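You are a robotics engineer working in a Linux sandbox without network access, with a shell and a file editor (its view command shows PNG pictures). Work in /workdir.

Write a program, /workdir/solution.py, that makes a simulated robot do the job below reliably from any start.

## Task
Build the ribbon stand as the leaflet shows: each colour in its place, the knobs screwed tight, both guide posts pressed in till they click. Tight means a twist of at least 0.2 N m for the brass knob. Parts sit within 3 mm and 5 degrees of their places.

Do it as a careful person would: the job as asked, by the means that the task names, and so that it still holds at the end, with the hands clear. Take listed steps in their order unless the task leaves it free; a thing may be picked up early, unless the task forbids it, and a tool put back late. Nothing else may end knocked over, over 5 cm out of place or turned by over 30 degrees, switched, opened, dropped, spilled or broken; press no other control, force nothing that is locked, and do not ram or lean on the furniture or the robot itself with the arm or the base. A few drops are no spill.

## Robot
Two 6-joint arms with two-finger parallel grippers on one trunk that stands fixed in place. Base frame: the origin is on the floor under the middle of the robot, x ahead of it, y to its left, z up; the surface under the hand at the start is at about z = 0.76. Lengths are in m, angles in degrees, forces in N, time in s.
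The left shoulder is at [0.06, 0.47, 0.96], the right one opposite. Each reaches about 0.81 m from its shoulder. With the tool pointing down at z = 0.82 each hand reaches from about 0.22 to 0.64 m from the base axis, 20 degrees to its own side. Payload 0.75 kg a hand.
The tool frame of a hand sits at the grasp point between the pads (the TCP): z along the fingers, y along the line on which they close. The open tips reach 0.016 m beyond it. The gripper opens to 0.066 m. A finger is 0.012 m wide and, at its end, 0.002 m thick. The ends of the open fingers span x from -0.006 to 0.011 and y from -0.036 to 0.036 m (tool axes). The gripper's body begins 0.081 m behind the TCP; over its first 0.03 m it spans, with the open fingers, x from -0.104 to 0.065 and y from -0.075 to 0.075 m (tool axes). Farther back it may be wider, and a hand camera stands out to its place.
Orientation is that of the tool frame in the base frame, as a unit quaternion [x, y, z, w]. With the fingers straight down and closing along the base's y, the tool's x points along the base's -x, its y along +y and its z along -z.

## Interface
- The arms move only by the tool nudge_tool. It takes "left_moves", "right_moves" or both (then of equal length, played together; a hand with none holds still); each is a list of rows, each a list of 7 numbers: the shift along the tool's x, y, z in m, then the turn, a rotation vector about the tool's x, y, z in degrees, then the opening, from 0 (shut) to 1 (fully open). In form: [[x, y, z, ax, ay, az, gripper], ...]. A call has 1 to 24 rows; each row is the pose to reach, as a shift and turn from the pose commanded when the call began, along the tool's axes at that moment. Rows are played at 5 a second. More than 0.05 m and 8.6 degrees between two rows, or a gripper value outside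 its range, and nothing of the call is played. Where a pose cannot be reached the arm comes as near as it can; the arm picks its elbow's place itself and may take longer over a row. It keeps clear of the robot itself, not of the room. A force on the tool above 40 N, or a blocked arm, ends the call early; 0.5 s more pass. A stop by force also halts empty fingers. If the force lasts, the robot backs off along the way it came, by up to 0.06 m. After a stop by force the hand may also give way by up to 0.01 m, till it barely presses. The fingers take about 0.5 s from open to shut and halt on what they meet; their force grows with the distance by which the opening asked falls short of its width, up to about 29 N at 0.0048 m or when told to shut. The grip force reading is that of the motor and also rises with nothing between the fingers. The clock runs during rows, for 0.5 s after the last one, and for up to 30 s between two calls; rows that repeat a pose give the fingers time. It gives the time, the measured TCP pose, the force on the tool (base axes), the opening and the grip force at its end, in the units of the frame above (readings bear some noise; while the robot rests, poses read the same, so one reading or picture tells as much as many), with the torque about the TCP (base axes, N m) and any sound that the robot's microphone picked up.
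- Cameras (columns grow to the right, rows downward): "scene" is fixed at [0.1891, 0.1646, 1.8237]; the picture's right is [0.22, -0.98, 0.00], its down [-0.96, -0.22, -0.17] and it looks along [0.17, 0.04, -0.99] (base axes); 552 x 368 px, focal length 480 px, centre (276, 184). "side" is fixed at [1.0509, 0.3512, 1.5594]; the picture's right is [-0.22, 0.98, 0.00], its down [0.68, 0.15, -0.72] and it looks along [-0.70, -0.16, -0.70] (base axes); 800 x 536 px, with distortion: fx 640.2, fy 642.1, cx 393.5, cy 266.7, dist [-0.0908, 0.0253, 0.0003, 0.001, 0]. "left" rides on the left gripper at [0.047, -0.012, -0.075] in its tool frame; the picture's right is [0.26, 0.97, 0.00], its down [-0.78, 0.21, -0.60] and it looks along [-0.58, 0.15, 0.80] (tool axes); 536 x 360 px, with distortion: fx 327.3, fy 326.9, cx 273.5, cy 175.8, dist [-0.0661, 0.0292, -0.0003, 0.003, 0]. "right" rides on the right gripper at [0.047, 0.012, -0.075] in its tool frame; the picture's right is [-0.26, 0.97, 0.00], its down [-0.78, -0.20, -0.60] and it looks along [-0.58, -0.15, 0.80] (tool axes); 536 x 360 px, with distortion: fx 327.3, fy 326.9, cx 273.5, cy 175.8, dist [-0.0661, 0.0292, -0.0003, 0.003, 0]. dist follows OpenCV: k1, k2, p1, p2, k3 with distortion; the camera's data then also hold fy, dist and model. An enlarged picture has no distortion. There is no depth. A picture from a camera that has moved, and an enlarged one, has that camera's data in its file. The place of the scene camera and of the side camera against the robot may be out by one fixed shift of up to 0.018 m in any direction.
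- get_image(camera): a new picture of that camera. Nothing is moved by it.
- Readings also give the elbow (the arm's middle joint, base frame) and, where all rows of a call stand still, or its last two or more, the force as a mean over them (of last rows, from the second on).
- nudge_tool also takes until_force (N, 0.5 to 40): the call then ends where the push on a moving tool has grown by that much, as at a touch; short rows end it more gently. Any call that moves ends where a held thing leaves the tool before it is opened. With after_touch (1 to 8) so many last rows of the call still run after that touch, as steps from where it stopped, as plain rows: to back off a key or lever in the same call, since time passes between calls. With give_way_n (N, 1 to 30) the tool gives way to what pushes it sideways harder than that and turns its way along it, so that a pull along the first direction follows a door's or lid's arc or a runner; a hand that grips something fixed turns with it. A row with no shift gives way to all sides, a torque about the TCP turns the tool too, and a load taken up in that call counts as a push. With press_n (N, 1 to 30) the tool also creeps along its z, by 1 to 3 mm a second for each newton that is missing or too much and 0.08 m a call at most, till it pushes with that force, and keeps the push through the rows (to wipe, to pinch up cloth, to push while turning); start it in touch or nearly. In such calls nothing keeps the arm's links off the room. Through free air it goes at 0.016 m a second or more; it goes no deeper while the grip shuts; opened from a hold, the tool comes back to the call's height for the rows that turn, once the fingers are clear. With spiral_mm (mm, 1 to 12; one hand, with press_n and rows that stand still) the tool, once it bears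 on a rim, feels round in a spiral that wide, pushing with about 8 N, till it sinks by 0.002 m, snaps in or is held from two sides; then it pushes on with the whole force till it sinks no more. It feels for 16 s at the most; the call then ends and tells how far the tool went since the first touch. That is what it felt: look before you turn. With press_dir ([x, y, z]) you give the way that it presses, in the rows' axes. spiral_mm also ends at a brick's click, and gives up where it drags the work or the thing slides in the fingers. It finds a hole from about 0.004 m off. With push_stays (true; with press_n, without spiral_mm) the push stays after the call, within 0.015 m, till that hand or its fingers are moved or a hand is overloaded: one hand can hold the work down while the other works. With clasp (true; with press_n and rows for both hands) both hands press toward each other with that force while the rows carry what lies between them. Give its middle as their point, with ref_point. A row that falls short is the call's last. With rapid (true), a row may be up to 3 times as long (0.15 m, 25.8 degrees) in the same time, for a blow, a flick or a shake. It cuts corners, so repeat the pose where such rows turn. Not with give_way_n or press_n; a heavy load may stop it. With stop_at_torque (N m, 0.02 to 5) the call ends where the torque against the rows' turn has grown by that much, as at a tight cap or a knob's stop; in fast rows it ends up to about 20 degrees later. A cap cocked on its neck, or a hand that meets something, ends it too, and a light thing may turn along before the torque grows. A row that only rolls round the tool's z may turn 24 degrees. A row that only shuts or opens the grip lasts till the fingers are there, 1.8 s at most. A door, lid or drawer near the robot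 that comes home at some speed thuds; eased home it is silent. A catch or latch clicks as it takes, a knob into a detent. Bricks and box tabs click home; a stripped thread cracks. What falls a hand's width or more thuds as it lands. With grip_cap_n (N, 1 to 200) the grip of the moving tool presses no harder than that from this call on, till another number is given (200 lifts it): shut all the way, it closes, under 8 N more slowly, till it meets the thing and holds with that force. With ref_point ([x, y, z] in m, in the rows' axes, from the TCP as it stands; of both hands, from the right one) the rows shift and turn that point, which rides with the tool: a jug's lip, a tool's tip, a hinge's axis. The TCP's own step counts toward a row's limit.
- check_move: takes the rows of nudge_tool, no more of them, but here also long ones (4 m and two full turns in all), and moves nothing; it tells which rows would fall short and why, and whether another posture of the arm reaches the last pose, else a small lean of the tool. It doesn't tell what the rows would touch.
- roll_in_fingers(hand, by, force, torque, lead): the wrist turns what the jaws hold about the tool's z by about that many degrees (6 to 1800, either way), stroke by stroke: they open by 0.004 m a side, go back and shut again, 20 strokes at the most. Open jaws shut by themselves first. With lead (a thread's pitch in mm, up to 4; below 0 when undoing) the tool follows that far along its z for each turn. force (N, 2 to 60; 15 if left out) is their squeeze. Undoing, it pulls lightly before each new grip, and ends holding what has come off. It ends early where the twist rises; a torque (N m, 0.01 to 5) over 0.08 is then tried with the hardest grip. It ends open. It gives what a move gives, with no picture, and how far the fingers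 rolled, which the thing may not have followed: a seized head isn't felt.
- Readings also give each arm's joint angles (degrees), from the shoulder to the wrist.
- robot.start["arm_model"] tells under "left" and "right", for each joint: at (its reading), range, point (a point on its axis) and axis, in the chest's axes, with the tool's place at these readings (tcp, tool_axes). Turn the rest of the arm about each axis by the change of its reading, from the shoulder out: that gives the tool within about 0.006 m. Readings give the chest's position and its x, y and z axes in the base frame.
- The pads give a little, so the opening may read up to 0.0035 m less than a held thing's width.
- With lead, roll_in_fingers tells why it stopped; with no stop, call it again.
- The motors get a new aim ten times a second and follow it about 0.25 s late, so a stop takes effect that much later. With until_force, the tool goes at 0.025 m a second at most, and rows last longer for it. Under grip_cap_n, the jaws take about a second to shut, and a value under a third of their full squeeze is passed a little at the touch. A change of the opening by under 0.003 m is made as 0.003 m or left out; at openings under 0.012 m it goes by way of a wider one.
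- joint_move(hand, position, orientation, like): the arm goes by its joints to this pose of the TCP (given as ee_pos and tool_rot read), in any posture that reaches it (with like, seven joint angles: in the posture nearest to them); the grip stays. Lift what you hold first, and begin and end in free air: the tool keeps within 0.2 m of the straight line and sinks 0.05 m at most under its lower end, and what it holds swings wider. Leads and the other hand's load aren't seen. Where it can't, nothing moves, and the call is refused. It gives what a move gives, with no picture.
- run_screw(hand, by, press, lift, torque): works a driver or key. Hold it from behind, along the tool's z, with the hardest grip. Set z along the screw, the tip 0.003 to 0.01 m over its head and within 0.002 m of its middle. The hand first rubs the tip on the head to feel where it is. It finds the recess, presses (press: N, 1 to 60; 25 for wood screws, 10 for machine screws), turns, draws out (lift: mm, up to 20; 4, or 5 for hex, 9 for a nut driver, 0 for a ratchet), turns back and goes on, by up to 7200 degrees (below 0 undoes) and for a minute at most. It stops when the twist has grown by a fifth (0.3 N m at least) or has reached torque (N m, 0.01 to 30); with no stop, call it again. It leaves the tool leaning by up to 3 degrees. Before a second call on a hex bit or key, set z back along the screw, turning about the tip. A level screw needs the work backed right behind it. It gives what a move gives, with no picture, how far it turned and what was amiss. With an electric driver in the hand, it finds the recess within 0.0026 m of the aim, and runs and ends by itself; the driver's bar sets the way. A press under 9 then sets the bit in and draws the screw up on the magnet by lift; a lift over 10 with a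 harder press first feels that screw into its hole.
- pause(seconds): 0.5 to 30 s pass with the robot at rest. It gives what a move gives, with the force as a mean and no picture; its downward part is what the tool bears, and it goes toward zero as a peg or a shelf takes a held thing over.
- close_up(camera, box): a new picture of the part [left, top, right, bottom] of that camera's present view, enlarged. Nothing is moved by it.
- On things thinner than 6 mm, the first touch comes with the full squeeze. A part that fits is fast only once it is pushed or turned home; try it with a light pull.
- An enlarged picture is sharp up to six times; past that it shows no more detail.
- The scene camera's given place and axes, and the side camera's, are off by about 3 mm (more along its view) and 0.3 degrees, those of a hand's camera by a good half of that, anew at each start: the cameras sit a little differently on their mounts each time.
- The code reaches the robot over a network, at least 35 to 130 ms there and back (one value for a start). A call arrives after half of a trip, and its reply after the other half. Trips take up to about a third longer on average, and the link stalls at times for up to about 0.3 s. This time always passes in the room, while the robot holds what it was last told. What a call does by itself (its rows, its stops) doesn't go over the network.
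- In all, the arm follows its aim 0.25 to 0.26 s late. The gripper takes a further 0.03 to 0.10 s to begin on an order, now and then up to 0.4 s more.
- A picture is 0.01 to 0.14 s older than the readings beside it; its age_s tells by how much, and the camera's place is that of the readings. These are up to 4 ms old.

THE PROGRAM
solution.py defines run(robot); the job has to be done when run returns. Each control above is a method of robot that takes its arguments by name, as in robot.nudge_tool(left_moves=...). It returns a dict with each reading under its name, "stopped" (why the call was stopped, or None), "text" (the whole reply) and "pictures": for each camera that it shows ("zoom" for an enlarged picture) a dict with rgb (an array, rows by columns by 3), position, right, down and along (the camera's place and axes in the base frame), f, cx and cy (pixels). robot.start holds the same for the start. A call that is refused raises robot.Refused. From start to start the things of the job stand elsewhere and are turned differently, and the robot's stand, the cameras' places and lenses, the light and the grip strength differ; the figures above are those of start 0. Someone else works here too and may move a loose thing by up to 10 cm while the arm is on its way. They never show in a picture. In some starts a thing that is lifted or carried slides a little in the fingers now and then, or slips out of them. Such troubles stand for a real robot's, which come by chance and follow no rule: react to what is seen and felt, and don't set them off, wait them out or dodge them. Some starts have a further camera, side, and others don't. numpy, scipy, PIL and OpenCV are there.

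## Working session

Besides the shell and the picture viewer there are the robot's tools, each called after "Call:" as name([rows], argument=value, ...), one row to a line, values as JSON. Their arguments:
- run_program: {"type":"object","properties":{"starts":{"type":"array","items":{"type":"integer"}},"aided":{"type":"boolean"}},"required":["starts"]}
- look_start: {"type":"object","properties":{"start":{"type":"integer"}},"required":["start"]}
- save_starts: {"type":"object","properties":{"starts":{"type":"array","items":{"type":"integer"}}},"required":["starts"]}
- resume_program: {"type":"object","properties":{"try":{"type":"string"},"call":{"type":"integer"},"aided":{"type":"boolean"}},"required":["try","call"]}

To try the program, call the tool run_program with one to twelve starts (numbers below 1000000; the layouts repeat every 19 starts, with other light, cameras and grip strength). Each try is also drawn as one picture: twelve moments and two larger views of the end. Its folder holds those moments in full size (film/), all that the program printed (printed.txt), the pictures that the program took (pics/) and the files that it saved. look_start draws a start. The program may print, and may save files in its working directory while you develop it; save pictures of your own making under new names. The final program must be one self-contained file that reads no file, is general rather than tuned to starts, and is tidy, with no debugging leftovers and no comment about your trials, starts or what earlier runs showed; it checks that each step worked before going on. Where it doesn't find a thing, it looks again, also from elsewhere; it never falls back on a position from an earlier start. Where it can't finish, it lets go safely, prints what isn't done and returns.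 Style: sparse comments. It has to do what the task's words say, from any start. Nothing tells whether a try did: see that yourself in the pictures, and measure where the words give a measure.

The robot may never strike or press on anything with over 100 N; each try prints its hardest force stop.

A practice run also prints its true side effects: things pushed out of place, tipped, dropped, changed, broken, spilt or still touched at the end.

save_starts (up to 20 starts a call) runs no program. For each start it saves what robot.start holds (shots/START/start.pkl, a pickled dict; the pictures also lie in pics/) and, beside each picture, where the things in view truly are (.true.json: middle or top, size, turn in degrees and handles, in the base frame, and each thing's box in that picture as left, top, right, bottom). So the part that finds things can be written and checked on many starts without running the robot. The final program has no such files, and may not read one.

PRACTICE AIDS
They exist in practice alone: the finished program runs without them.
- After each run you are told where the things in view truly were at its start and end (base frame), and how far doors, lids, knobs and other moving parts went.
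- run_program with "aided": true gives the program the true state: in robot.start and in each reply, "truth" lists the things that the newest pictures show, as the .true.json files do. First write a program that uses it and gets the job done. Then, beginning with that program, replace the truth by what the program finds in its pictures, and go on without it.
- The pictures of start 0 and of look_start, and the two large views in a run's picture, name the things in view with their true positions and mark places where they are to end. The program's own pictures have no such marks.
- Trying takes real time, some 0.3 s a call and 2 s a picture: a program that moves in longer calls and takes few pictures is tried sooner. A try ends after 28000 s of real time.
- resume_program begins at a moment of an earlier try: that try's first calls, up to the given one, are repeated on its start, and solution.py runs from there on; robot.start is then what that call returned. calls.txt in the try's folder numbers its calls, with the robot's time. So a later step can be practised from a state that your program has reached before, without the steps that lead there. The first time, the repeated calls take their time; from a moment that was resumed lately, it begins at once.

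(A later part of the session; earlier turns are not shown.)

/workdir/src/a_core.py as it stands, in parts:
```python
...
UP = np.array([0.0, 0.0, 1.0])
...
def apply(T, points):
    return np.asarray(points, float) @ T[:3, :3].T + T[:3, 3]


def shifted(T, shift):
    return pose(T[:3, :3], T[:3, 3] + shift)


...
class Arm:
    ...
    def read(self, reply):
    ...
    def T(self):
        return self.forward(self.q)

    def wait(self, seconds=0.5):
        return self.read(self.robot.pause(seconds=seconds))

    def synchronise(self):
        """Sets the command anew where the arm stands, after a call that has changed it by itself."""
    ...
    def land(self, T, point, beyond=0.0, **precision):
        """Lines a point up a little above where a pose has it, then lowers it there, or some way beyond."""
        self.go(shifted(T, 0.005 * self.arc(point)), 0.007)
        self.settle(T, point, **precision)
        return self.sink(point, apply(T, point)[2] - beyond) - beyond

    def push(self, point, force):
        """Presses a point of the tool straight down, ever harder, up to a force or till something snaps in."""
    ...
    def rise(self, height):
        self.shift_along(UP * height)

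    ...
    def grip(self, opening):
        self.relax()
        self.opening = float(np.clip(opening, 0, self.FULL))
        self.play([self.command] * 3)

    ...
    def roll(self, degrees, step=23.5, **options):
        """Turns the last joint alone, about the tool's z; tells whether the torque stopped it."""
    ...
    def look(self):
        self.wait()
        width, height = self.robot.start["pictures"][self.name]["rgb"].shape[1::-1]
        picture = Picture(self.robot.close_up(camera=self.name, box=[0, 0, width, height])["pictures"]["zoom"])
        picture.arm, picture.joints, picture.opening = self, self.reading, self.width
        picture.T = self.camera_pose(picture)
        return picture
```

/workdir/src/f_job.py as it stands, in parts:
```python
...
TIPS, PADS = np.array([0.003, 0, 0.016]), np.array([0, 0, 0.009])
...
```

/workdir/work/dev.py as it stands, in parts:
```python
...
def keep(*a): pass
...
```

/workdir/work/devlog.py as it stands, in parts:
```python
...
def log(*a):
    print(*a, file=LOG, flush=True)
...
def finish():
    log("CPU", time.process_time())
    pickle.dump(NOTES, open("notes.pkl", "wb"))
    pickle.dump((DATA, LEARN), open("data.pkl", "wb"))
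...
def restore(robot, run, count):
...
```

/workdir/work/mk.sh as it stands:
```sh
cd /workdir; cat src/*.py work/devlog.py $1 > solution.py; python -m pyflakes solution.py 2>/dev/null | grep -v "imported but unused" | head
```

```bash
cd /workdir && awk '/STEP knob/{c++} c>=1 && c<=2' runs/027_start1928/log.txt | grep -v "settled\|push" | cut -c1-150 | sed -n '8,200p' | grep -v "stroke twist 0.[01]" | head -120
```

```text
  #102 fit knob 0.71 [0.1 0.1 0.3] [ 0.2 -0.3  0.3] 
    sunk 1 above -1.0 beyond -0.19 [-7.9 -5.7  2.5]
  gripped 0.0261 22.2 [-0.1  -0.59  0.99]
  #103 held knob 0.79 [ 0.7 -0.3 -0.7] [-0.1 -0.4  0. ] G [ 0.5 -0.5 18.3] [ 0.01  0.01 -1.  ] w 26.1
  #104 held knob 0.78 [0.  0.  0.1] [ 0.1 -0.1 -0.3] G [ 0.6 -0.4 18.3] [ 0.02  0.01 -1.  ] w 26.1
    sunk 3 above 3.6 beyond 1.03 [ 0.5 -0.1 13.2]
  #105 fit knob 0.74 [-0.2  0.   0.1] [-0.4  1.  -0.5] 
  plan 0 0.0
  #106 fit knob 0.75 [-1.   0.6  1.8] [ 3.  -1.6  0.4] 
  #107 fit knob 0.73 [-0.  -0.4 -0. ] [0.7 0.4 0.4] 
    sunk 1 above 0.3 beyond 0.07 [ 1.3 -4.3  3.3]
  gripped 0.0265 21.8 [-1.87  0.92  0.04]
  #108 held knob 0.71 [-0.8  0.2  1.8] [ 0.1  0.3 -0.5] G [ 1.1  0.1 21.8] [-0.01  0.01 -1.  ] w 26.5
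  SNAP 563 fetched 865.6 cpu 54
  #109 held knob 0.71 [-0.1  0.   0.4] [0.1 0.3 0.5] G [ 1.1  0.1 22.1] [-0.01  0.01 -1.  ] w 26.5
  #110 fit base 0.55 [ 0.2  0.1 -0.7] [ 0.2 -0.1 -0. ] 
    sunk 3 above 3.0 beyond 1.08 [-6.1  7.5 10.3]
  entered -2.0 [0.25 0.03 4.65]
    stroke twist -0.01 w 26.1 [-1.4 -1.5 11.3]
    sunk 1 above 0.6 beyond 0.02 [-3.5  3.5  2.1]
    regrip [-1.14  1.02 -0.63]
    regrip [-0.1  -0.83  1.51]
    sunk 2 above -2.4 beyond -0.05 [-8.7  9.5 -0.6]
    regrip [0.23 0.72 2.43]
    sunk 1 above -0.3 beyond -0.05 [-9.1  9.  -0.7]
    regrip [ 1.25 -1.05  0.26]
    sunk 2 above -1.3 beyond 0.57 [-2.3  0.7  2.6]
    regrip [ 1.42 -0.67  1.27]
    sunk 1 above -1.9 beyond -0.19 [-4.9  4.5  0.1]
    regrip [-0.58  0.75  1.9 ]
  HEARD 650 1047.3 ['stopped in row 21 (left hand): the torque grew by the amount asked; the commanded pose is now the measured one'] {}
    tighten j6 89.5 lag 1.91 twist 0.18 w 26.1 [-0.4 -1.4 10.5]
    tighten j6 91.2 lag 2.21 twist 0.22 w 26.1 [ 2.5 -2.1 10.2]
    tighten j6 93.7 lag 1.70 twist 0.21 w 26.1 [ 3.2 -4.4 12. ]
    tighten j6 95.1 lag 2.24 twist 0.24 w 26.1 [-3.3  1.8  7.5]
    tighten j6 97.4 lag 2.01 twist 0.19 w 26.5 [-4.   4.2  5.2]
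    tighten j6 99.2 lag 2.13 twist 0.22 w 26.5 [-2.2  3.   6.3]
    tighten j6 101.8 lag 1.60 twist 0.16 w 26.5 [ 1.2 -1.8 10. ]
    tighten j6 102.4 lag 3.02 twist 0.35 w 26.5 [-2.3  2.7  7.3]
    stroke twist 0.35 w 26.5 [-2.3  2.7  7.3]
    sunk 3 above -1.4 beyond 0.70 [-5.6  7.  -0.2]
    regrip [-2.13 -0.35  1.38]
  HEARD 674 1072.1 ['stopped in row 2 (left hand): the torque grew by the amount asked; the commanded pose is now the measured one'] {}
    tighten j6 -164.3 lag 2.26 twist 0.29 w 26.1 [ 0.6 -1.1  9.7]
    tighten j6 -162.2 lag 2.16 twist 0.28 w 26.1 [ 0.9 -1.   9.1]
    tighten j6 -160.6 lag 2.61 twist 0.32 w 26.5 [-3.7  2.8  9.3]
    tighten j6 -158.1 lag 2.06 twist 0.22 w 26.5 [ 1.4 -1.   9.7]
    tighten j6 -156.3 lag 2.29 twist 0.29 w 26.5 [-0.1 -1.6  8.9]
    tighten j6 -153.8 lag 1.79 twist 0.22 w 26.5 [0.1 0.2 7.8]
    tighten j6 -152.3 lag 2.32 twist 0.29 w 26.1 [ 1.2 -1.6  7.7]
    tighten j6 -150.2 lag 2.15 twist 0.18 w 26.1 [ 6.8 -7.1 12. ]
    regrip [-1.3  -0.8   1.68]
  HEARD 698 1094.5 ['stopped in row 2 (left hand): the torque grew by the amount asked; the commanded pose is now the measured one'] {}
    tighten j6 -164.8 lag 2.60 twist 0.31 w 26.5 [ 2.1 -1.7 10.7]
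    tighten j6 -162.4 lag 2.15 twist 0.25 w 26.1 [-1.9  0.5  7.8]
    tighten j6 -160.4 lag 2.16 twist 0.31 w 26.5 [-4.1  6.2  7. ]
    tighten j6 -158.6 lag 2.38 twist 0.27 w 26.5 [-2.3  3.   7.3]
    tighten j6 -156.3 lag 2.06 twist 0.18 w 26.5 [ 5.4 -4.7  9.8]
    tighten j6 -153.9 lag 1.69 twist 0.20 w 26.5 [-2.3  1.9  7.6]
    tighten j6 -152.2 lag 2.00 twist 0.23 w 26.1 [-0.2  1.8  9.4]
    tighten j6 -150.1 lag 1.87 twist 0.20 w 26.1 [-2.2  2.3  7. ]
    stroke twist 0.20 w 26.1 [-2.2  2.3  7. ]
  #111 fit base 0.61 [0.5 0.3 0.2] [ 0.1 -0.  -0.3] 
  #112 fit knob 0.67 [-0.3 -0.3  0.3] [-0.3 -0.1 -8.3] 
  seat [-0.42 -0.14  0.33] 0.3
STEP knob False
  SNAP 717 step 1114.2 cpu 56
  plan None inf
  relay right 0 0.0 [335.    15.   758.66] [0. 0. 1.]
  #113 fit knob 0.69 [ 0.3  1.4 -0.4] [ 0.5 -2.3 -9. ] 
  #114 fit knob 0.68 [1.1 0.9 0.1] [-1.6  0.8 -0.4] 
  #115 fit knob 0.73 [-0.1  0.2  0.5] [ 0.1  0.  -0.4] 
    sunk 1 above 0.7 beyond 0.07 [2.3 1.5 4.8]
  gripped 0.0261 21.9 [-0.31 -0.22 -0.13]
    slid 0.7294507828851293 0.8340208637210093
  #116 held knob 0.83 [ 1.9 -0.4 -2.5] [0.3 5.  1.5] G [ 2.9 -0.3 17.6] [-0.08 -0.01 -1.  ] w 26.1
  #117 held knob 0.82 [-0.1  0.   0.2] [-0.  -0.1  0. ] G [ 2.9 -0.3 17.8] [-0.08 -0.01 -1.  ] w 26.1
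    sunk 2 above 3.4 beyond 0.66 [-0.6 -1.2  9.9]
  #118 fit knob 0.76 [ 0.2  1.3 -0.3] [0.8 0.6 0.6] 
  plan 0 0.0
  #119 fit knob 0.73 [-1.   0.3  2.5] [-3.  -0.3 -1.1] 
  #120 fit knob 0.76 [-0.2  0.1 -0.1] [ 0.   0.6 -0.6] 
    sunk 1 above -1.1 beyond -0.12 [-7.2 11.9  2.4]
  gripped 0.0265 22.1 [ 1.01 -1.13  0.97]
  #121 held knob 0.75 [-1.1 -0.4  1.3] [-0.2  0.1  0.4] G [-2.3 -0.4 20.3] [ 0.01  0.   -1.  ] w 26.5
  SNAP 766 fetched 1194.0 cpu 58
  #122 held knob 0.68 [-0.2  0.   0.4] [ 0.   0.1 -0.1] G [-2.6 -0.4 20.7] [ 0.01  0.   -1.  ] w 26.5
  #123 fit base 0.72 [-0.2 -0.2  0.1] [-0. -0. -0.] 
    sunk 3 above 3.9 beyond 1.43 [ 4.  -1.9 14.9]
  entered -1.1 [-0.03 -0.18  5.57]
    stroke twist -0.00 w 26.1 [-0.2  0.3  4.7]
    regrip [-0.04  0.63 -3.26]
    regrip [ 0.49  0.21 -0.56]
    regrip [ 0.67 -0.2   1.69]
    regrip [1.63 0.48 3.41]
    sunk 0 above -0.7 beyond 0.00 [-2.3  1.7 -0.9]
    regrip [0.88 0.02 0.67]
    regrip [-0.27  0.76  1.48]
  HEARD 845 1366.3 ['stopped in row 19 (left hand): the torque grew by the amount asked; the commanded pose is now the measured one'] {}
    tighten j6 80.6 lag 2.36 twist 0.23 w 26.1 [ 0.4 -0.6  9. ]
    tighten j6 82.8 lag 2.15 twist 0.21 w 26.1 [-1.   1.2  7. ]
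    tighten j6 84.7 lag 2.23 twist 0.30 w 26.1 [-5.1  4.1  5. ]
    tighten j6 86.5 lag 2.39 twist 0.29 w 26.1 [-1.6  3.1  6.2]
    tighten j6 88.3 lag 2.59 twist 0.21 w 26.1 [ 4.3 -2.8  8.6]
    tighten j6 90.3 lag 2.61 twist 0.31 w 26.1 [0.  0.9 7.7]
    tighten j6 92.2 lag 2.72 twist 0.30 w 26.1 [0.5 1.7 7.2]
    tighten j6 94.2 lag 2.71 twist 0.31 w 26.1 [0.2 0.4 6.5]
    stroke twist 0.31 w 26.1 [0.2 0.4 6.5]
    regrip [-2.78 -1.46 -0.28]
  HEARD 867 1388.5 ['stopped in row 3 (left hand): the torque grew by the amount asked; the commanded pose is now the measured one'] {}
    tighten j6 -163.4 lag 2.06 twist 0.21 w 26.1 [-3.5  1.   7.7]
    tighten j6 -161.4 lag 2.06 twist 0.17 w 26.1 [ 1.  -1.8 12. ]
    tighten j6 -159.9 lag 2.59 twist 0.30 w 26.1 [-1.5 -0.9  7.6]
    tighten j6 -158.2 lag 2.88 twist 0.31 w 26.1 [-4.7  2.4  7.6]
    tighten j6 -155.5 lag 2.20 twist 0.20 w 26.5 [ 8.9 -7.7 14.6]
    tighten j6 -153.9 lag 2.65 twist 0.29 w 26.1 [-1.9  1.8  7.7]
    tighten j6 -152.1 lag 2.80 twist 0.33 w 26.1 [ 6.9 -5.1 13.3]
    tighten j6 -149.7 lag 2.38 twist 0.24 w 26.5 [ 5.6 -3.7 11.4]
    stroke twist 0.24 w 26.5 [ 5.6 -3.7 11.4]
    regrip [ 0.08  0.41 -1.43]
```

```bash
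cd /workdir && sed -n 644,662p runs/027_start1928/calls.txt; cat work/t3.py; for k in 1919 1920 1923 1927 1928 1930 1931 1932 1933 1940; do python3 - <<E
import re,numpy as np
L=open('runs/027_start$k/log.txt').read().split('\n')
free=[float(l.split()[2]) for a,l in zip(L,L[1:]) if 'stroke twist' in l and 'tighten' not in a]
g=[float(l.split()[2]) for l in L if l.startswith('  gripped 0.026')]
print($k,'free %.3f +- %.3f n%d'%(np.mean(free),np.std(free),len(free)),'grip',np.round(np.mean(g),1))
E
done; cat shots/190/*.true.json | head -c 1500
```

```text
644 1026.7 s nudge_tool
645 1027.7 s nudge_tool
646 1028.5 s nudge_tool
647 1029.8 s nudge_tool
648 1030.8 s nudge_tool
649 1040.2 s nudge_tool
650 1047.3 s nudge_tool
651 1048.3 s nudge_tool
652 1049.2 s nudge_tool
653 1050.2 s nudge_tool
654 1051.2 s nudge_tool
655 1052.0 s nudge_tool
656 1052.7 s nudge_tool
657 1053.5 s nudge_tool
658 1054.3 s nudge_tool
659 1055.1 s nudge_tool
660 1056.1 s nudge_tool
661 1056.8 s nudge_tool
662 1057.6 s nudge_tool
def run(robot):
    robot = Counted(robot)
    arm = Arm(robot, "left")
    arm.synchronise()
    def show(tag):
        log(tag, "q3 %.2f" % arm.reading[2], "lag", arm.reading - arm.command, "F", arm.force, np.round(1000 * arm.T[:3, 3], 1), "t", robot.time)
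    def move(q, rows=4):
        arm.play(list(np.linspace(arm.command, q, rows + 1)[1:]) + [q])
        show("moved")
        for k in range(3):
            arm.wait(0.5); show("   wait")
        arm.play([q] * 3); show("   rows")
        arm.play([q] * 8); show("   rows")
    base = np.array([53.0, 30, 60, 0, 90, 50])
    try:
        move(base)
        for q3 in (45, 39, 45, 30, 24, 30, 20, 16, 30):
            move(base + (q3 - 60) * np.array([0, -0.5, 1, 0, -0.5, 0]))
    except Exception:
        log(traceback.format_exc())
1919 free 0.076 +- 0.028 n18 grip 33.2
1920 free 0.032 +- 0.024 n18 grip 28.1
1923 free 0.046 +- 0.038 n18 grip 27.9
1927 free 0.064 +- 0.028 n18 grip 33.2
1928 free 0.039 +- 0.036 n18 grip 22.0
1930 free 0.050 +- 0.029 n18 grip 33.0
1931 free 0.042 +- 0.039 n19 grip 23.0
1932 free 0.075 +- 0.032 n13 grip 33.2
1933 free 0.078 +- 0.041 n18 grip 33.2
1940 free 0.047 +- 0.043 n18 grip 33.1cat: 'shots/190/*.true.json': No such file or directory
```

```bash
cd /workdir && cat > work/t4.py <<'E'
snapshot = lambda *a: None
def run(robot):
    job, extra = restore(robot, "027_start1928", 563)
    arm = job.left; R = job.robot; R.count = 649
    arm.read(robot.start); arm.command = None; arm.opening = 0
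    def truth():
        t = R.get_image(camera="scene").get("truth")
        out = []
        for x in t:
            if any(w in str(x.get("name", x)) for w in ("knob", "base", "stand")):
                out.append({k: v for k, v in x.items() if k not in ("box", "size")})
        return out
    def mean(n=4):
        tw = []
        for _ in range(n):
            arm.wait(0.5); tw.append(arm.twist)
        return np.round(tw, 2)
    def show(tag):
        tw = mean()
        log(tag, "j6 %.2f" % arm.rolled, "lag %.2f" % ((arm.reading - arm.command)[5]), "twist %.3f" % tw.mean(), tw, "w %.1f" % (1000 * arm.width), "grip", arm.reply["left_grip_force"], arm.force, np.round(1000 * arm.T[:3, 3], 1))
    try:
        log(truth())
        arm.synchronise()
        show("start")
        for k in range(12):
            stopped = arm.roll(min(165 - arm.rolled, 140), 6, stop_at_torque=0.12)
            show("rolled %s" % stopped)
            if stopped: break
        log(truth())
        for k in range(14):
            arm.roll(1.5)
            show("step")
            if k % 3 == 2: log(truth())
        log(arm.reply["text"])
    except Exception:
        log(traceback.format_exc())
    finish()
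E
sh work/mk.sh work/t4.py
```

```text
(no output)
```

Call:
resume_program(try="027_start1928", call=649, aided=true)

```text
start 1928: the program ran to its end; ended at 1127 s after 86 calls; force stops 0; side effects: rs knob is still touched; picture: runs/028_start1928/film.png
truly, at the start (base frame, m): ribbon stand base middle [0.464, 0.151, 0.808], turned 30.0 degrees; spacer ring middle [0.438, 0.565, 0.773], turned -90.0 degrees; wide red reel middle [0.488, 0.64, 0.779], turned -44.0 degrees; narrow white reel middle [0.513, -0.057, 0.776], turned -112.0 degrees; spacer ring middle [0.373, 0.674, 0.765], turned 86.0 degrees; wide yellow reel middle [0.392, 0.331, 0.782], turned -44.0 degrees; narrow purple reel middle [0.342, -0.057, 0.775], turned -109.0 degrees; spacer ring middle [0.447, 0.412, 0.773], turned -5.0 degrees; wide green reel middle [0.375, 0.522, 0.782], turned 88.0 degrees; narrow blue reel middle [0.428, -0.065, 0.776], turned -10.0 degrees; top bar middle [0.494, 0.475, 0.781], turned -90.0 degrees; brass knob middle [0.373, -0.168, 0.778], turned 62.0 degrees; brass knob middle [0.477, -0.181, 0.778], turned 45.0 degrees; brass knob middle [0.533, -0.195, 0.778], turned 5.0 degrees; guide post middle [0.342, -0.26, 0.768], turned 79.0 degrees; guide post middle [0.33, -0.124, 0.771], turned -152.0 degrees
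truly, at the end (base frame, m): ribbon stand base middle [0.461, 0.155, 0.808], turned 29.0 degrees; spacer ring middle [0.452, 0.171, 0.787], turned -126.0 degrees; wide red reel middle [0.38, 0.131, 0.807], turned -105.0 degrees; narrow white reel middle [0.381, 0.131, 0.83], turned -38.0 degrees; spacer ring middle [0.381, 0.131, 0.787], turned 87.0 degrees; wide yellow reel middle [0.452, 0.17, 0.807], turned 92.0 degrees; narrow purple reel middle [0.453, 0.171, 0.83], turned 86.0 degrees; spacer ring middle [0.524, 0.211, 0.787], turned 54.0 degrees; wide green reel middle [0.524, 0.211, 0.807], turned 148.0 degrees; narrow blue reel middle [0.525, 0.211, 0.83], turned 79.0 degrees; top bar middle [0.453, 0.171, 0.845], turned 30.0 degrees; brass knob middle [0.381, 0.13, 0.86], turned 67.0 degrees; brass knob middle [0.477, -0.181, 0.778], turned 45.0 degrees; brass knob middle [0.533, -0.195, 0.778], turned 5.0 degrees; guide post middle [0.342, -0.26, 0.768], turned 79.0 degrees; guide post middle [0.315, -0.134, 0.768], turned 27.0 degrees
```

```bash
cd /workdir && python3 - <<'E'
import re
for l in open('runs/028_start1928/log.txt'):
    if l.startswith('[{'):
        t=eval(l); print('   T',[ {k:v for k,v in x.items() if k!='name'} for x in t][:2] if 0 else [(x.get('turn'),x.get('middle')) for x in t][:2], list(t[0].keys()))
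    else: print(l.rstrip()[:200])
E
```

```text
   T [(None, None), (None, None)] ['name', 'centre', 'yaw', 'tilt', 'foot_top_z']
start j6 -24.92 lag -0.23 twist -0.015 [-0.02 -0.03 -0.02  0.01] w 26.1 grip 22.1 [ 1.  -3.5  0.1] [381.1 133.9 868. ]
  HEARD 656 1050.9 ['stopped in row 16 (left hand): the torque grew by the amount asked; the commanded pose is now the measured one'] {}
rolled True j6 60.60 lag 0.34 twist -0.035 [-0.08 -0.03 -0.05  0.02] w 26.1 grip 22.0 [-0.7  1.9  0.1] [380.3 133.6 868.2]
   T [(None, None), (None, None)] ['name', 'centre', 'yaw', 'tilt', 'foot_top_z']
step j6 61.58 lag 0.86 twist 0.085 [0.14 0.1  0.04 0.06] w 26.1 grip 21.8 [ 1.  -3.1  0. ] [380.3 133.6 868.2]
step j6 63.11 lag 0.83 twist 0.083 [0.09 0.13 0.06 0.05] w 26.1 grip 22.1 [ 1.4 -3.  -0.1] [380.2 133.6 868.2]
step j6 64.52 lag 0.92 twist 0.175 [0.21 0.15 0.15 0.19] w 26.1 grip 22.0 [-5.   3.8 -0.1] [380.3 133.9 868.2]
   T [(None, None), (None, None)] ['name', 'centre', 'yaw', 'tilt', 'foot_top_z']
step j6 66.10 lag 0.84 twist 0.102 [0.14 0.11 0.1  0.06] w 26.5 grip 22.1 [ 1.8 -3.7  1.9] [380.2 133.9 868.2]
step j6 67.40 lag 1.04 twist 0.120 [0.15 0.11 0.12 0.1 ] w 26.5 grip 22.5 [ 3.2 -5.   2.8] [380.2 133.9 868.2]
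step j6 68.92 lag 1.02 twist 0.123 [0.15 0.14 0.12 0.08] w 26.1 grip 21.9 [ 4.2 -5.   2.8] [380.1 134.  868.2]
   T [(None, None), (None, None)] ['name', 'centre', 'yaw', 'tilt', 'foot_top_z']
step j6 70.37 lag 1.07 twist 0.195 [0.24 0.19 0.19 0.16] w 26.1 grip 22.2 [-5.   4.9  0. ] [380.1 135.1 868.3]
step j6 71.67 lag 1.27 twist 0.180 [0.22 0.16 0.17 0.17] w 26.1 grip 21.3 [0.3 0.2 0.9] [380.  135.2 868. ]
step j6 73.26 lag 1.18 twist 0.178 [0.25 0.17 0.16 0.13] w 26.5 grip 21.8 [ 1.2 -0.6  1.2] [379.9 135.2 868.1]
   T [(None, None), (None, None)] ['name', 'centre', 'yaw', 'tilt', 'foot_top_z']
step j6 74.56 lag 1.38 twist 0.235 [0.31 0.24 0.18 0.21] w 26.5 grip 21.7 [-3.1  3.1  0.3] [379.9 135.  868.1]
step j6 76.11 lag 1.33 twist 0.245 [0.31 0.25 0.23 0.19] w 26.5 grip 22.1 [-1.9  2.3  0.9] [379.9 134.9 868. ]
step j6 77.71 lag 1.23 twist 0.202 [0.25 0.21 0.2  0.15] w 26.5 grip 21.9 [ 0.6 -0.3  1.3] [379.8 134.8 868. ]
   T [(None, None), (None, None)] ['name', 'centre', 'yaw', 'tilt', 'foot_top_z']
step j6 79.02 lag 1.42 twist 0.198 [0.29 0.21 0.15 0.14] w 26.5 grip 22.1 [ 2.5 -2.7  2.5] [379.7 134.8 868. ]
step j6 80.84 lag 1.10 twist 0.215 [0.3  0.23 0.16 0.17] w 26.5 grip 22.1 [-2.1  1.4 -0.8] [379.7 134.8 868. ]
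time_s: 1126.7
left_ee_pos: [0.376, 0.1252, 0.8694]
left_tool_rot: [0.897, 0.44, -0.019, -0.04]
left_contact_force: [-2.1, 1.4, -0.8]
left_mean force: [-2.16, 1.87, 0.19]
left_ft_torque: [-0.1, -0.14, 0.16]
left_width: 0.0265
left_grip_force: 22.1
left_joint angles: [47.2, 31.8, 0.0, 80.9, 0.7, 72.4, -80.8]
left_elbow: [0.202, 0.3171, 1.1841]
right_ee_pos: [0.0433, -0.7618, 1.1268]
right_tool_rot: [0.712, 0.702, 0.001, -0.015]
right_contact_force: [0.1, -0.8, 0.4]
right_mean force: [0.22, -0.11, -0.02]
right_ft_torque: [0.02, 0.0, 0.0]
right_width: 0.0413
right_grip_force: 0.0
right_joint angles: [-92.5, -10.7, 0.0, 89.1, -1.1, 102.9, -2.1]
right_elbow: [0.06, -0.473, 1.2661]
chest position: [-0.0001, 0.0002, 0.96]
chest axes: [[1.0, 0.0, 0.0], [0.0, 1.0, 0.0], [0.0, 0.0, 1.0]]
CPU 0.989750399
```

```bash
cd /workdir && python3 - <<'E'
import re
for l in open('runs/028_start1928/log.txt'):
    if l.startswith('[{'):
        t=eval(l); print('   T',[(x['centre'],x['yaw'],x['tilt']) for x in t][:2])
    elif l.startswith(('step','start','rolled')): print(l.rstrip()[:50])
E
grep -m1 '^\[{' runs/028_start1928/log.txt | cut -c1-700
```

```text
   T [([0.461, 0.154, 0.808], 30.0, 0), ([0.381, 0.128, 0.861], 168.0, 0)]
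start j6 -24.92 lag -0.23 twist -0.015 [-0.02 -0.0
rolled True j6 60.60 lag 0.34 twist -0.035 [-0.08 
   T [([0.461, 0.154, 0.808], 30.0, 0), ([0.381, 0.129, 0.86], 83.0, 0)]
step j6 61.58 lag 0.86 twist 0.085 [0.14 0.1  0.04
step j6 63.11 lag 0.83 twist 0.083 [0.09 0.13 0.06
step j6 64.52 lag 0.92 twist 0.175 [0.21 0.15 0.15
   T [([0.461, 0.154, 0.808], 30.0, 0), ([0.381, 0.129, 0.86], 79.0, 0)]
step j6 66.10 lag 0.84 twist 0.102 [0.14 0.11 0.1 
step j6 67.40 lag 1.04 twist 0.120 [0.15 0.11 0.12
step j6 68.92 lag 1.02 twist 0.123 [0.15 0.14 0.12
   T [([0.461, 0.154, 0.808], 30.0, 0), ([0.381, 0.129, 0.86], 75.0, 0)]
step j6 70.37 lag 1.07 twist 0.195 [0.24 0.19 0.19
step j6 71.67 lag 1.27 twist 0.180 [0.22 0.16 0.17
step j6 73.26 lag 1.18 twist 0.178 [0.25 0.17 0.16
   T [([0.461, 0.155, 0.808], 29.0, 0), ([0.381, 0.131, 0.86], 71.0, 0)]
step j6 74.56 lag 1.38 twist 0.235 [0.31 0.24 0.18
step j6 76.11 lag 1.33 twist 0.245 [0.31 0.25 0.23
step j6 77.71 lag 1.23 twist 0.202 [0.25 0.21 0.2 
   T [([0.461, 0.155, 0.808], 29.0, 0), ([0.381, 0.13, 0.86], 68.0, 0)]
step j6 79.02 lag 1.42 twist 0.198 [0.29 0.21 0.15
step j6 80.84 lag 1.10 twist 0.215 [0.3  0.23 0.16
[{'name': 'ribbon stand base', 'centre': [0.461, 0.154, 0.808], 'yaw': 30.0, 'tilt': 0, 'foot_top_z': [0.76, 0.856]}, {'name': 'brass knob', 'centre': [0.381, 0.128, 0.861], 'yaw': 168.0, 'tilt': 0, 'foot_top_z': [0.85, 0.871]}, {'name': 'brass knob', 'centre': [0.477, -0.181, 0.778], 'yaw': 45.0, 'tilt': 0, 'foot_top_z': [0.768, 0.789]}, {'name': 'brass knob', 'centre': [0.533, -0.195, 0.778], 'yaw': 5.0, 'tilt': 0, 'foot_top_z': [0.768, 0.789]}]
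```

```bash
cd /workdir && cat > work/t4.py <<'E'
snapshot = lambda *a: None
def run(robot):
    job, extra = restore(robot, "027_start1928", 563)
    arm = job.left; R = job.robot; R.count = 649
    arm.read(robot.start); arm.command = None; arm.opening = 0
    def truth():
        t = R.get_image(camera="scene").get("truth")
        return [(x["centre"], x["yaw"]) for x in t if any(w in x["name"] for w in ("knob", "base"))][:2]
    def show(tag):
        log(tag, "j6 %.2f" % arm.rolled, "lag %.2f" % ((arm.reading - arm.command)[5]), "twist %.2f" % arm.twist, "w %.1f" % (1000 * arm.width), arm.force, np.round(1000 * arm.T[:3, 3], 1), truth())
    try:
        arm.synchronise()
        show("start")
        arm.roll(30, 6); show("a")
        arm.roll(15, 6); show("a")
        while arm.rolled < 135:
            arm.roll(4); show("step")
        arm.push(PADS, 10); show("pushed")
        arm.roll(10, 2); show("step")
        arm.roll(15, 15); show("fast")
    except Exception:
        log(traceback.format_exc())
    finish()
E
sh work/mk.sh work/t4.py
```

```text
(no output)
```

Call:
resume_program(try="027_start1928", call=649, aided=true)

```text
start 1928: the program ran to its end; ended at 1077 s after 74 calls; force stops 0; side effects: rs knob is still touched; rs bar is still touched; picture: runs/029_start1928/film.png
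truly, at the start (base frame, m): ribbon stand base middle [0.464, 0.151, 0.808], turned 30.0 degrees; spacer ring middle [0.438, 0.565, 0.773], turned -90.0 degrees; wide red reel middle [0.488, 0.64, 0.779], turned -44.0 degrees; narrow white reel middle [0.513, -0.057, 0.776], turned -112.0 degrees; spacer ring middle [0.373, 0.674, 0.765], turned 86.0 degrees; wide yellow reel middle [0.392, 0.331, 0.782], turned -44.0 degrees; narrow purple reel middle [0.342, -0.057, 0.775], turned -109.0 degrees; spacer ring middle [0.447, 0.412, 0.773], turned -5.0 degrees; wide green reel middle [0.375, 0.522, 0.782], turned 88.0 degrees; narrow blue reel middle [0.428, -0.065, 0.776], turned -10.0 degrees; top bar middle [0.494, 0.475, 0.781], turned -90.0 degrees; brass knob middle [0.373, -0.168, 0.778], turned 62.0 degrees; brass knob middle [0.477, -0.181, 0.778], turned 45.0 degrees; brass knob middle [0.533, -0.195, 0.778], turned 5.0 degrees; guide post middle [0.342, -0.26, 0.768], turned 79.0 degrees; guide post middle [0.33, -0.124, 0.771], turned -152.0 degrees
truly, at the end (base frame, m): ribbon stand base middle [0.464, 0.154, 0.808], turned 28.0 degrees; wide red reel middle [0.382, 0.131, 0.807], turned -106.0 degrees; narrow white reel middle [0.383, 0.131, 0.83], turned -39.0 degrees; spacer ring middle [0.383, 0.131, 0.787], turned 86.0 degrees; wide yellow reel middle [0.455, 0.169, 0.807], turned 92.0 degrees; narrow purple reel middle [0.455, 0.17, 0.83], turned 85.0 degrees; wide green reel middle [0.528, 0.21, 0.807], turned 147.0 degrees; narrow blue reel middle [0.528, 0.209, 0.83], turned 79.0 degrees; top bar middle [0.456, 0.17, 0.845], turned 29.0 degrees; brass knob middle [0.383, 0.131, 0.86], turned 38.0 degrees; brass knob middle [0.477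, -0.181, 0.778], turned 45.0 degrees; brass knob middle [0.533, -0.195, 0.778], turned 5.0 degrees; guide post middle [0.342, -0.26, 0.768], turned 79.0 degrees; guide post middle [0.315, -0.134, 0.768], turned 27.0 degrees; narrow reel board middle [0.459, -0.125, 0.77], turned -92.0 degrees; ribbon stand leaflet middle [0.732, 0.12, 0.893], turned -87.0 degrees
```

```bash
cd /workdir && cut -c1-190 runs/029_start1928/log.txt
```

```text
start j6 -25.01 lag -0.14 twist -0.00 w 26.1 [ 1.4 -2.5  0.4] [381.  133.8 868. ] [([0.461, 0.154, 0.808], 30.0), ([0.381, 0.129, 0.861], 168.0)]
a j6 4.06 lag 0.79 twist 0.09 w 26.1 [ 0.9 -2.   0. ] [380.5 134.3 868. ] [([0.461, 0.154, 0.808], 30.0), ([0.381, 0.13, 0.861], 139.0)]
a j6 19.18 lag 0.67 twist 0.04 w 26.1 [ 0.1 -2.8 -0.4] [380.4 134.2 868. ] [([0.461, 0.154, 0.808], 30.0), ([0.381, 0.13, 0.861], 124.0)]
step j6 23.33 lag 0.52 twist 0.06 w 26.1 [ 0.7 -3.2  0.2] [380.5 134.  867.9] [([0.461, 0.154, 0.808], 30.0), ([0.381, 0.129, 0.861], 120.0)]
step j6 27.29 lag 0.56 twist 0.08 w 26.1 [ 1.2 -2.3  0.4] [380.4 134.  867.9] [([0.461, 0.154, 0.808], 30.0), ([0.381, 0.129, 0.861], 116.0)]
step j6 31.61 lag 0.24 twist 0.07 w 26.1 [-0.6 -1.7  0.5] [380.4 133.9 867.9] [([0.461, 0.154, 0.808], 30.0), ([0.381, 0.129, 0.861], 112.0)]
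step j6 35.40 lag 0.44 twist 0.07 w 26.1 [ 0.9 -3.1  0.2] [380.3 133.9 867.9] [([0.461, 0.154, 0.808], 30.0), ([0.381, 0.129, 0.86], 108.0)]
step j6 39.05 lag 0.80 twist 0.07 w 26.1 [ 1.  -2.6  0.4] [380.3 133.9 867.9] [([0.461, 0.154, 0.808], 30.0), ([0.381, 0.129, 0.86], 104.0)]
step j6 43.08 lag 0.77 twist 0.08 w 26.1 [-1.2 -1.8  0.6] [380.3 133.8 867.9] [([0.461, 0.154, 0.808], 30.0), ([0.381, 0.129, 0.86], 100.0)]
step j6 47.34 lag 0.51 twist 0.11 w 26.1 [-0.9 -1.2  0.2] [380.3 133.8 868. ] [([0.461, 0.154, 0.808], 30.0), ([0.381, 0.129, 0.86], 96.0)]
step j6 51.26 lag 0.59 twist 0.08 w 26.1 [-0.3 -1.4  0.7] [380.2 133.8 868. ] [([0.461, 0.154, 0.808], 30.0), ([0.381, 0.129, 0.86], 92.0)]
step j6 55.08 lag 0.76 twist 0.18 w 26.1 [-0.7  0.  -0.1] [380.2 133.8 868.1] [([0.461, 0.154, 0.808], 30.0), ([0.381, 0.129, 0.86], 89.0)]
step j6 58.99 lag 0.86 twist 0.16 w 26.1 [-2.5  1.   0. ] [380.2 134.  868.3] [([0.461, 0.154, 0.808], 30.0), ([0.381, 0.129, 0.86], 85.0)]
step j6 62.84 lag 1.01 twist 0.22 w 26.1 [ 1.5 -1.8  0.3] [380.2 134.  868.3] [([0.461, 0.154, 0.808], 30.0), ([0.381, 0.129, 0.86], 81.0)]
step j6 66.35 lag 1.50 twist 0.28 w 26.5 [ 1.2 -2.4 -0.7] [380.2 134.  868.3] [([0.461, 0.154, 0.808], 30.0), ([0.381, 0.129, 0.86], 78.0)]
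step j6 70.60 lag 1.24 twist 0.34 w 26.1 [ 2.3 -5.1 -0.1] [380.  134.  868.2] [([0.461, 0.154, 0.808], 30.0), ([0.381, 0.129, 0.86], 74.0)]
step j6 74.28 lag 1.57 twist 0.42 w 26.5 [-6.1  3.6 -0.6] [379.9 134.7 868.4] [([0.461, 0.155, 0.808], 29.0), ([0.381, 0.13, 0.861], 71.0)]
step j6 78.65 lag 1.20 twist 0.28 w 26.5 [-1.5  0.   0.7] [380.4 134.2 868.1] [([0.462, 0.154, 0.808], 29.0), ([0.382, 0.13, 0.86], 70.0)]
step j6 82.15 lag 1.70 twist 0.33 w 26.5 [-5.5  3.9  0.7] [380.8 134.7 868.1] [([0.462, 0.154, 0.808], 29.0), ([0.382, 0.13, 0.86], 70.0)]
step j6 86.43 lag 1.42 twist 0.26 w 26.5 [ 0.8 -1.8  0. ] [380.7 134.6 868.1] [([0.462, 0.154, 0.808], 29.0), ([0.382, 0.13, 0.86], 70.0)]
step j6 90.86 lag 0.98 twist 0.28 w 26.5 [-0.8 -1.2  1.7] [380.5 134.4 867.9] [([0.462, 0.154, 0.808], 29.0), ([0.382, 0.13, 0.86], 70.0)]
step j6 94.34 lag 1.51 twist 0.31 w 26.5 [ 2.9 -4.9  1.2] [380.9 134.8 868. ] [([0.462, 0.154, 0.808], 29.0), ([0.382, 0.13, 0.86], 69.0)]
step j6 98.31 lag 1.54 twist 0.36 w 26.5 [-7.   5.7 -0.5] [380.6 134.7 868. ] [([0.463, 0.154, 0.808], 29.0), ([0.382, 0.13, 0.86], 69.0)]
step j6 101.94 lag 1.90 twist 0.41 w 26.5 [-2.   1.7 -0.3] [380.9 135.  868.1] [([0.463, 0.154, 0.808], 29.0), ([0.383, 0.131, 0.861], 68.0)]
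step j6 106.28 lag 1.57 twist 0.35 w 26.5 [-0.9  0.4  0.6] [380.6 134.8 868.1] [([0.463, 0.154, 0.808], 29.0), ([0.383, 0.131, 0.86], 68.0)]
step j6 110.45 lag 1.40 twist 0.31 w 26.5 [ 0.6 -1.2  0.1] [381.  135.1 868. ] [([0.464, 0.154, 0.808], 29.0), ([0.383, 0.13, 0.86], 68.0)]
step j6 115.05 lag 0.79 twist 0.13 w 26.5 [-5.9  6.6  0. ] [380.9 134.9 868. ] [([0.464, 0.154, 0.808], 29.0), ([0.383, 0.13, 0.86], 66.0)]
step j6 119.00 lag 0.85 twist 0.25 w 26.5 [-6.3  6.8  0.6] [380.9 134.7 868. ] [([0.464, 0.154, 0.808], 29.0), ([0.383, 0.13, 0.86], 62.0)]
step j6 122.73 lag 1.11 twist 0.25 w 26.5 [-5.5  6.8 -0.5] [381.6 135.3 868. ] [([0.464, 0.154, 0.808], 29.0), ([0.383, 0.13, 0.86], 62.0)]
step j6 126.53 lag 1.31 twist 0.39 w 26.5 [-5.6  5.4 -0.4] [381.8 135.3 868. ] [([0.464, 0.154, 0.808], 29.0), ([0.383, 0.13, 0.861], 62.0)]
step j6 130.30 lag 1.55 twist 0.44 w 26.5 [-4.   3.4 -0.9] [381.9 135.3 867.9] [([0.464, 0.154, 0.808], 29.0), ([0.383, 0.13, 0.86], 62.0)]
step j6 134.61 lag 1.24 twist 0.32 w 26.5 [-2.6  2.4 -0.6] [382.5 135.7 868.2] [([0.464, 0.154, 0.808], 28.0), ([0.383, 0.131, 0.86], 61.0)]
step j6 138.63 lag 1.21 twist 0.25 w 26.5 [-7.2  6.6  0.7] [382.8 135.9 868.2] [([0.464, 0.154, 0.808], 28.0), ([0.383, 0.131, 0.86], 61.0)]
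    push [-5.1  4.2  3.9] [382.47 136.92 859.05] 
    push [-3.6  4.5  8.6] [382.48 136.93 858.95] 
    push [ 4.5 -2.9 16.9] [382.6  136.78 858.86] 
pushed j6 139.39 lag 0.46 twist 0.03 w 26.5 [ 4.5 -2.9 16.9] [383.  135.7 867.8] [([0.464, 0.154, 0.808], 28.0), ([0.383, 0.131, 0.86], 61.0)]
step j6 148.93 lag 0.91 twist 0.09 w 26.5 [ 5.5 -4.8 17.4] [383.  135.7 867.3] [([0.464, 0.154, 0.808], 28.0), ([0.383, 0.131, 0.86], 52.0)]
fast j6 163.57 lag 1.28 twist 0.19 w 26.5 [-2.1  2.8  9.8] [382.9 135.6 867.2] [([0.464, 0.154, 0.808], 28.0), ([0.383, 0.131, 0.86], 38.0)]
CPU 0.83663089
```

```bash
cd /workdir && tail -n 2 runs/029_start1928/calls.txt; cat > work/t4.py <<'E'
snapshot = lambda *a: None
def run(robot):
    job, extra = restore(robot, "027_start1928", 563)
    arm = job.left; R = job.robot; R.count = 649
    arm.read(robot.start); arm.command = None; arm.opening = 0
    def truth():
        t = R.get_image(camera="scene").get("truth")
        return [(x["centre"], x["yaw"], x["tilt"]) for x in t if any(w in x["name"] for w in ("knob", "base", "bar"))][:3]
    def show(tag):
        log(tag, "j6 %.1f" % arm.rolled, "lag %.2f" % ((arm.reading - arm.command)[5]), "tw %.2f" % arm.twist, "w %.1f" % (1000 * arm.width), arm.force, np.round(1000 * arm.T[:3, 3], 1), [x[1] for x in truth()])
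    try:
        arm.synchronise()
        show("start")
        log(truth())
        P = apply(arm.T, PADS)
        arm.grip(0.04)
        arm.rise(0.012)
        arm.roll(-45 - arm.rolled)
        arm.land(shifted(arm.T, P + UP * 0.005 - apply(arm.T, PADS)), PADS, tolerance=0.001)
        arm.grip(0)
        show("regripped")
        keep("grip", arm.look())
        while arm.rolled < 160:
            arm.roll(6); show("step")
        log(truth())
    except Exception:
        log(traceback.format_exc())
    finish()
E
sh work/mk.sh work/t4.py
```

```text
722 1076.5 s nudge_tool
723 1076.6 s get_image
```

Call:
resume_program(try="027_start1928", call=649, aided=true)

```text
start 1928: the program ran to its end; ended at 1080 s after 84 calls; force stops 0; side effects: rs knob is still touched; picture: runs/030_start1928/film.png
truly, at the start (base frame, m): ribbon stand base middle [0.464, 0.151, 0.808], turned 30.0 degrees; spacer ring middle [0.438, 0.565, 0.773], turned -90.0 degrees; wide red reel middle [0.488, 0.64, 0.779], turned -44.0 degrees; narrow white reel middle [0.513, -0.057, 0.776], turned -112.0 degrees; spacer ring middle [0.373, 0.674, 0.765], turned 86.0 degrees; wide yellow reel middle [0.392, 0.331, 0.782], turned -44.0 degrees; narrow purple reel middle [0.342, -0.057, 0.775], turned -109.0 degrees; spacer ring middle [0.447, 0.412, 0.773], turned -5.0 degrees; wide green reel middle [0.375, 0.522, 0.782], turned 88.0 degrees; narrow blue reel middle [0.428, -0.065, 0.776], turned -10.0 degrees; top bar middle [0.494, 0.475, 0.781], turned -90.0 degrees; brass knob middle [0.373, -0.168, 0.778], turned 62.0 degrees; brass knob middle [0.477, -0.181, 0.778], turned 45.0 degrees; brass knob middle [0.533, -0.195, 0.778], turned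 5.0 degrees; guide post middle [0.342, -0.26, 0.768], turned 79.0 degrees; guide post middle [0.33, -0.124, 0.771], turned -152.0 degrees
truly, at the end (base frame, m): ribbon stand base middle [0.467, 0.153, 0.809], turned 26.0 degrees; wide red reel middle [0.385, 0.132, 0.809], turned -108.0 degrees; narrow white reel middle [0.386, 0.132, 0.831], turned -41.0 degrees; spacer ring middle [0.386, 0.133, 0.789], turned 84.0 degrees; wide yellow reel middle [0.459, 0.169, 0.809], turned 90.0 degrees; narrow purple reel middle [0.459, 0.169, 0.831], turned 84.0 degrees; wide green reel middle [0.533, 0.206, 0.809], turned 145.0 degrees; narrow blue reel middle [0.533, 0.206, 0.831], turned 77.0 degrees; top bar middle [0.46, 0.169, 0.847], turned 27.0 degrees; brass knob middle [0.386, 0.132, 0.862], turned 64.0 degrees; brass knob middle [0.477, -0.181, 0.778], turned 45.0 degrees; brass knob middle [0.533, -0.195, 0.778], turned 5.0 degrees; guide post middle [0.342, -0.26, 0.768], turned 79.0 degrees; guide post middle [0.315, -0.134, 0.768], turned 27.0 degrees; narrow reel board middle [0.459, -0.125, 0.77], turned -92.0 degrees; ribbon stand leaflet middle [0.732, 0.12, 0.893], turned -87.0 degrees
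```

```bash
cd /workdir && cut -c1-190 runs/030_start1928/log.txt
```

```text
start j6 -25.0 lag -0.14 tw -0.00 w 26.1 [ 1.4 -2.5  0.4] [381.  133.8 868. ] [30.0, 30.0, 168.0]
[([0.461, 0.154, 0.808], 30.0, 0), ([0.453, 0.17, 0.845], 30.0, 0), ([0.381, 0.129, 0.861], 168.0, 0)]
    settled 0 [ 0.73 -0.03] above 3.6 askew 0.51
    sunk 1 above -0.4 beyond -0.00 [-2.4  2.6  1.7]
regripped j6 -45.2 lag -0.07 tw -0.02 w 26.9 [ 4.5 -3.6 -0.3] [380.4 134.6 872.5] [30.0, 30.0, 168.0]
  #0 grip
step j6 -39.9 lag 0.56 tw 0.10 w 26.9 [-4.7  3.4  0.3] [380.5 135.  872.5] [29.0, 30.0, 162.0]
step j6 -34.1 lag 0.78 tw 0.07 w 26.9 [ 2.6 -3.8  0.9] [380.4 134.9 872.4] [29.0, 30.0, 156.0]
step j6 -28.0 lag 0.71 tw 0.05 w 26.9 [ 2.7 -3.5  0.5] [380.5 134.8 872.4] [29.0, 30.0, 150.0]
step j6 -21.9 lag 0.62 tw 0.04 w 26.9 [ 2.5 -2.3  0.5] [380.4 134.9 872.4] [29.0, 30.0, 144.0]
step j6 -15.9 lag 0.57 tw 0.07 w 26.9 [ 2.1 -3.1 -0.8] [380.4 134.9 872.4] [29.0, 30.0, 137.0]
step j6 -9.8 lag 0.53 tw 0.05 w 26.5 [ 3.5 -2.8  0.1] [380.4 134.9 872.5] [29.0, 30.0, 131.0]
step j6 -3.9 lag 0.54 tw 0.02 w 26.5 [ 2.6 -3.2  0.5] [380.3 135.  872.5] [29.0, 30.0, 125.0]
step j6 2.5 lag 0.22 tw 0.03 w 26.5 [ 5.  -6.3 -0.5] [380.3 135.1 872.5] [29.0, 30.0, 119.0]
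step j6 8.1 lag 0.58 tw 0.07 w 26.5 [ 0.2 -2.5 -0.3] [380.2 135.1 872.5] [29.0, 30.0, 113.0]
step j6 14.4 lag 0.30 tw 0.08 w 26.1 [ 5.1 -5.4  0.3] [380.3 135.1 872.5] [29.0, 30.0, 107.0]
step j6 20.1 lag 0.54 tw 0.14 w 26.1 [-0.8 -1.5  0.5] [380.3 135.  872.7] [29.0, 30.0, 101.0]
step j6 26.1 lag 0.56 tw 0.13 w 26.1 [ 0.4 -2.4 -0.2] [380.3 135.  872.7] [29.0, 30.0, 95.0]
step j6 31.8 lag 0.92 tw 0.14 w 26.1 [-1.3 -0.8  0.7] [380.3 135.1 872.7] [29.0, 30.0, 90.0]
step j6 37.9 lag 0.76 tw 0.18 w 26.1 [ 4.1 -4.9 -0.3] [380.4 135.1 872.7] [29.0, 30.0, 84.0]
step j6 43.3 lag 1.39 tw 0.29 w 26.5 [-0.3 -1.3 -1.8] [380.3 135.  872.8] [29.0, 30.0, 79.0]
step j6 49.1 lag 1.55 tw 0.36 w 26.5 [-5.6  5.3 -5.2] [379.8 135.6 873. ] [29.0, 29.0, 74.0]
step j6 54.9 lag 1.81 tw 0.41 w 26.9 [-4.8  5.   0.6] [379.9 136.4 873.2] [29.0, 29.0, 71.0]
step j6 61.2 lag 1.51 tw 0.32 w 26.9 [-5.3  5.5  0.5] [379.6 136.  873.2] [29.0, 29.0, 71.0]
step j6 67.3 lag 1.42 tw 0.27 w 26.9 [-6.9  7.5 -1. ] [379.2 135.5 873.3] [29.0, 29.0, 70.0]
step j6 73.0 lag 1.64 tw 0.37 w 26.9 [-10.1   9.6  -0.3] [379.3 135.4 873.4] [28.0, 29.0, 70.0]
step j6 79.0 lag 1.71 tw 0.37 w 26.9 [-6.2  4.2 -0.7] [379.4 135.2 873.5] [28.0, 28.0, 69.0]
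step j6 85.1 lag 1.57 tw 0.32 w 27.3 [-3.6  3.5  0.7] [379.7 135.  873.4] [28.0, 28.0, 69.0]
step j6 91.3 lag 1.40 tw 0.28 w 26.9 [-2.2  1.2 -0.6] [379.5 134.6 873.3] [28.0, 28.0, 69.0]
step j6 97.1 lag 1.56 tw 0.35 w 26.9 [-3.5  1.7  0.4] [379.7 134.8 873.3] [28.0, 28.0, 68.0]
step j6 103.0 lag 1.66 tw 0.42 w 26.9 [-3.   2.5  0.4] [380.2 135.4 873.6] [27.0, 27.0, 67.0]
step j6 109.2 lag 1.44 tw 0.39 w 27.3 [-2.1  1.8 -0.5] [380.5 135.9 873.7] [27.0, 27.0, 67.0]
step j6 115.4 lag 1.31 tw 0.29 w 26.9 [-0.3  0.7 -0.2] [380.9 136.3 873.7] [27.0, 27.0, 67.0]
step j6 121.0 lag 1.64 tw 0.35 w 26.9 [-2.1  0.3  0.4] [381.5 136.7 873.8] [27.0, 27.0, 66.0]
step j6 127.0 lag 1.71 tw 0.39 w 26.9 [-0.5 -0.2 -0.1] [381.7 136.6 873.9] [27.0, 27.0, 66.0]
step j6 133.4 lag 1.34 tw 0.31 w 26.9 [ 0.8  0.5 -0.6] [381.9 136.9 873.9] [27.0, 27.0, 65.0]
step j6 139.5 lag 1.18 tw 0.27 w 26.9 [ 3.  -1.8  0.9] [382.1 137.1 873.9] [27.0, 27.0, 65.0]
step j6 145.3 lag 1.43 tw 0.33 w 26.9 [ 3.6 -0.9 -0.9] [382.9 137.4 873.7] [27.0, 27.0, 65.0]
step j6 151.2 lag 1.50 tw 0.38 w 26.9 [-1.1  2.7 -1.6] [382.9 137.6 873.6] [26.0, 27.0, 64.0]
step j6 157.4 lag 1.31 tw 0.33 w 26.9 [ 5.  -2.4 -0.3] [383.1 137.9 873.7] [26.0, 27.0, 64.0]
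step j6 163.6 lag 1.04 tw 0.24 w 26.5 [ 1.3  1.5 -1.9] [383.2 138.2 873.5] [26.0, 27.0, 64.0]
[([0.467, 0.153, 0.809], 26.0, 1), ([0.46, 0.169, 0.847], 27.0, 1), ([0.386, 0.132, 0.862], 64.0, 1)]
CPU 0.877481009
```

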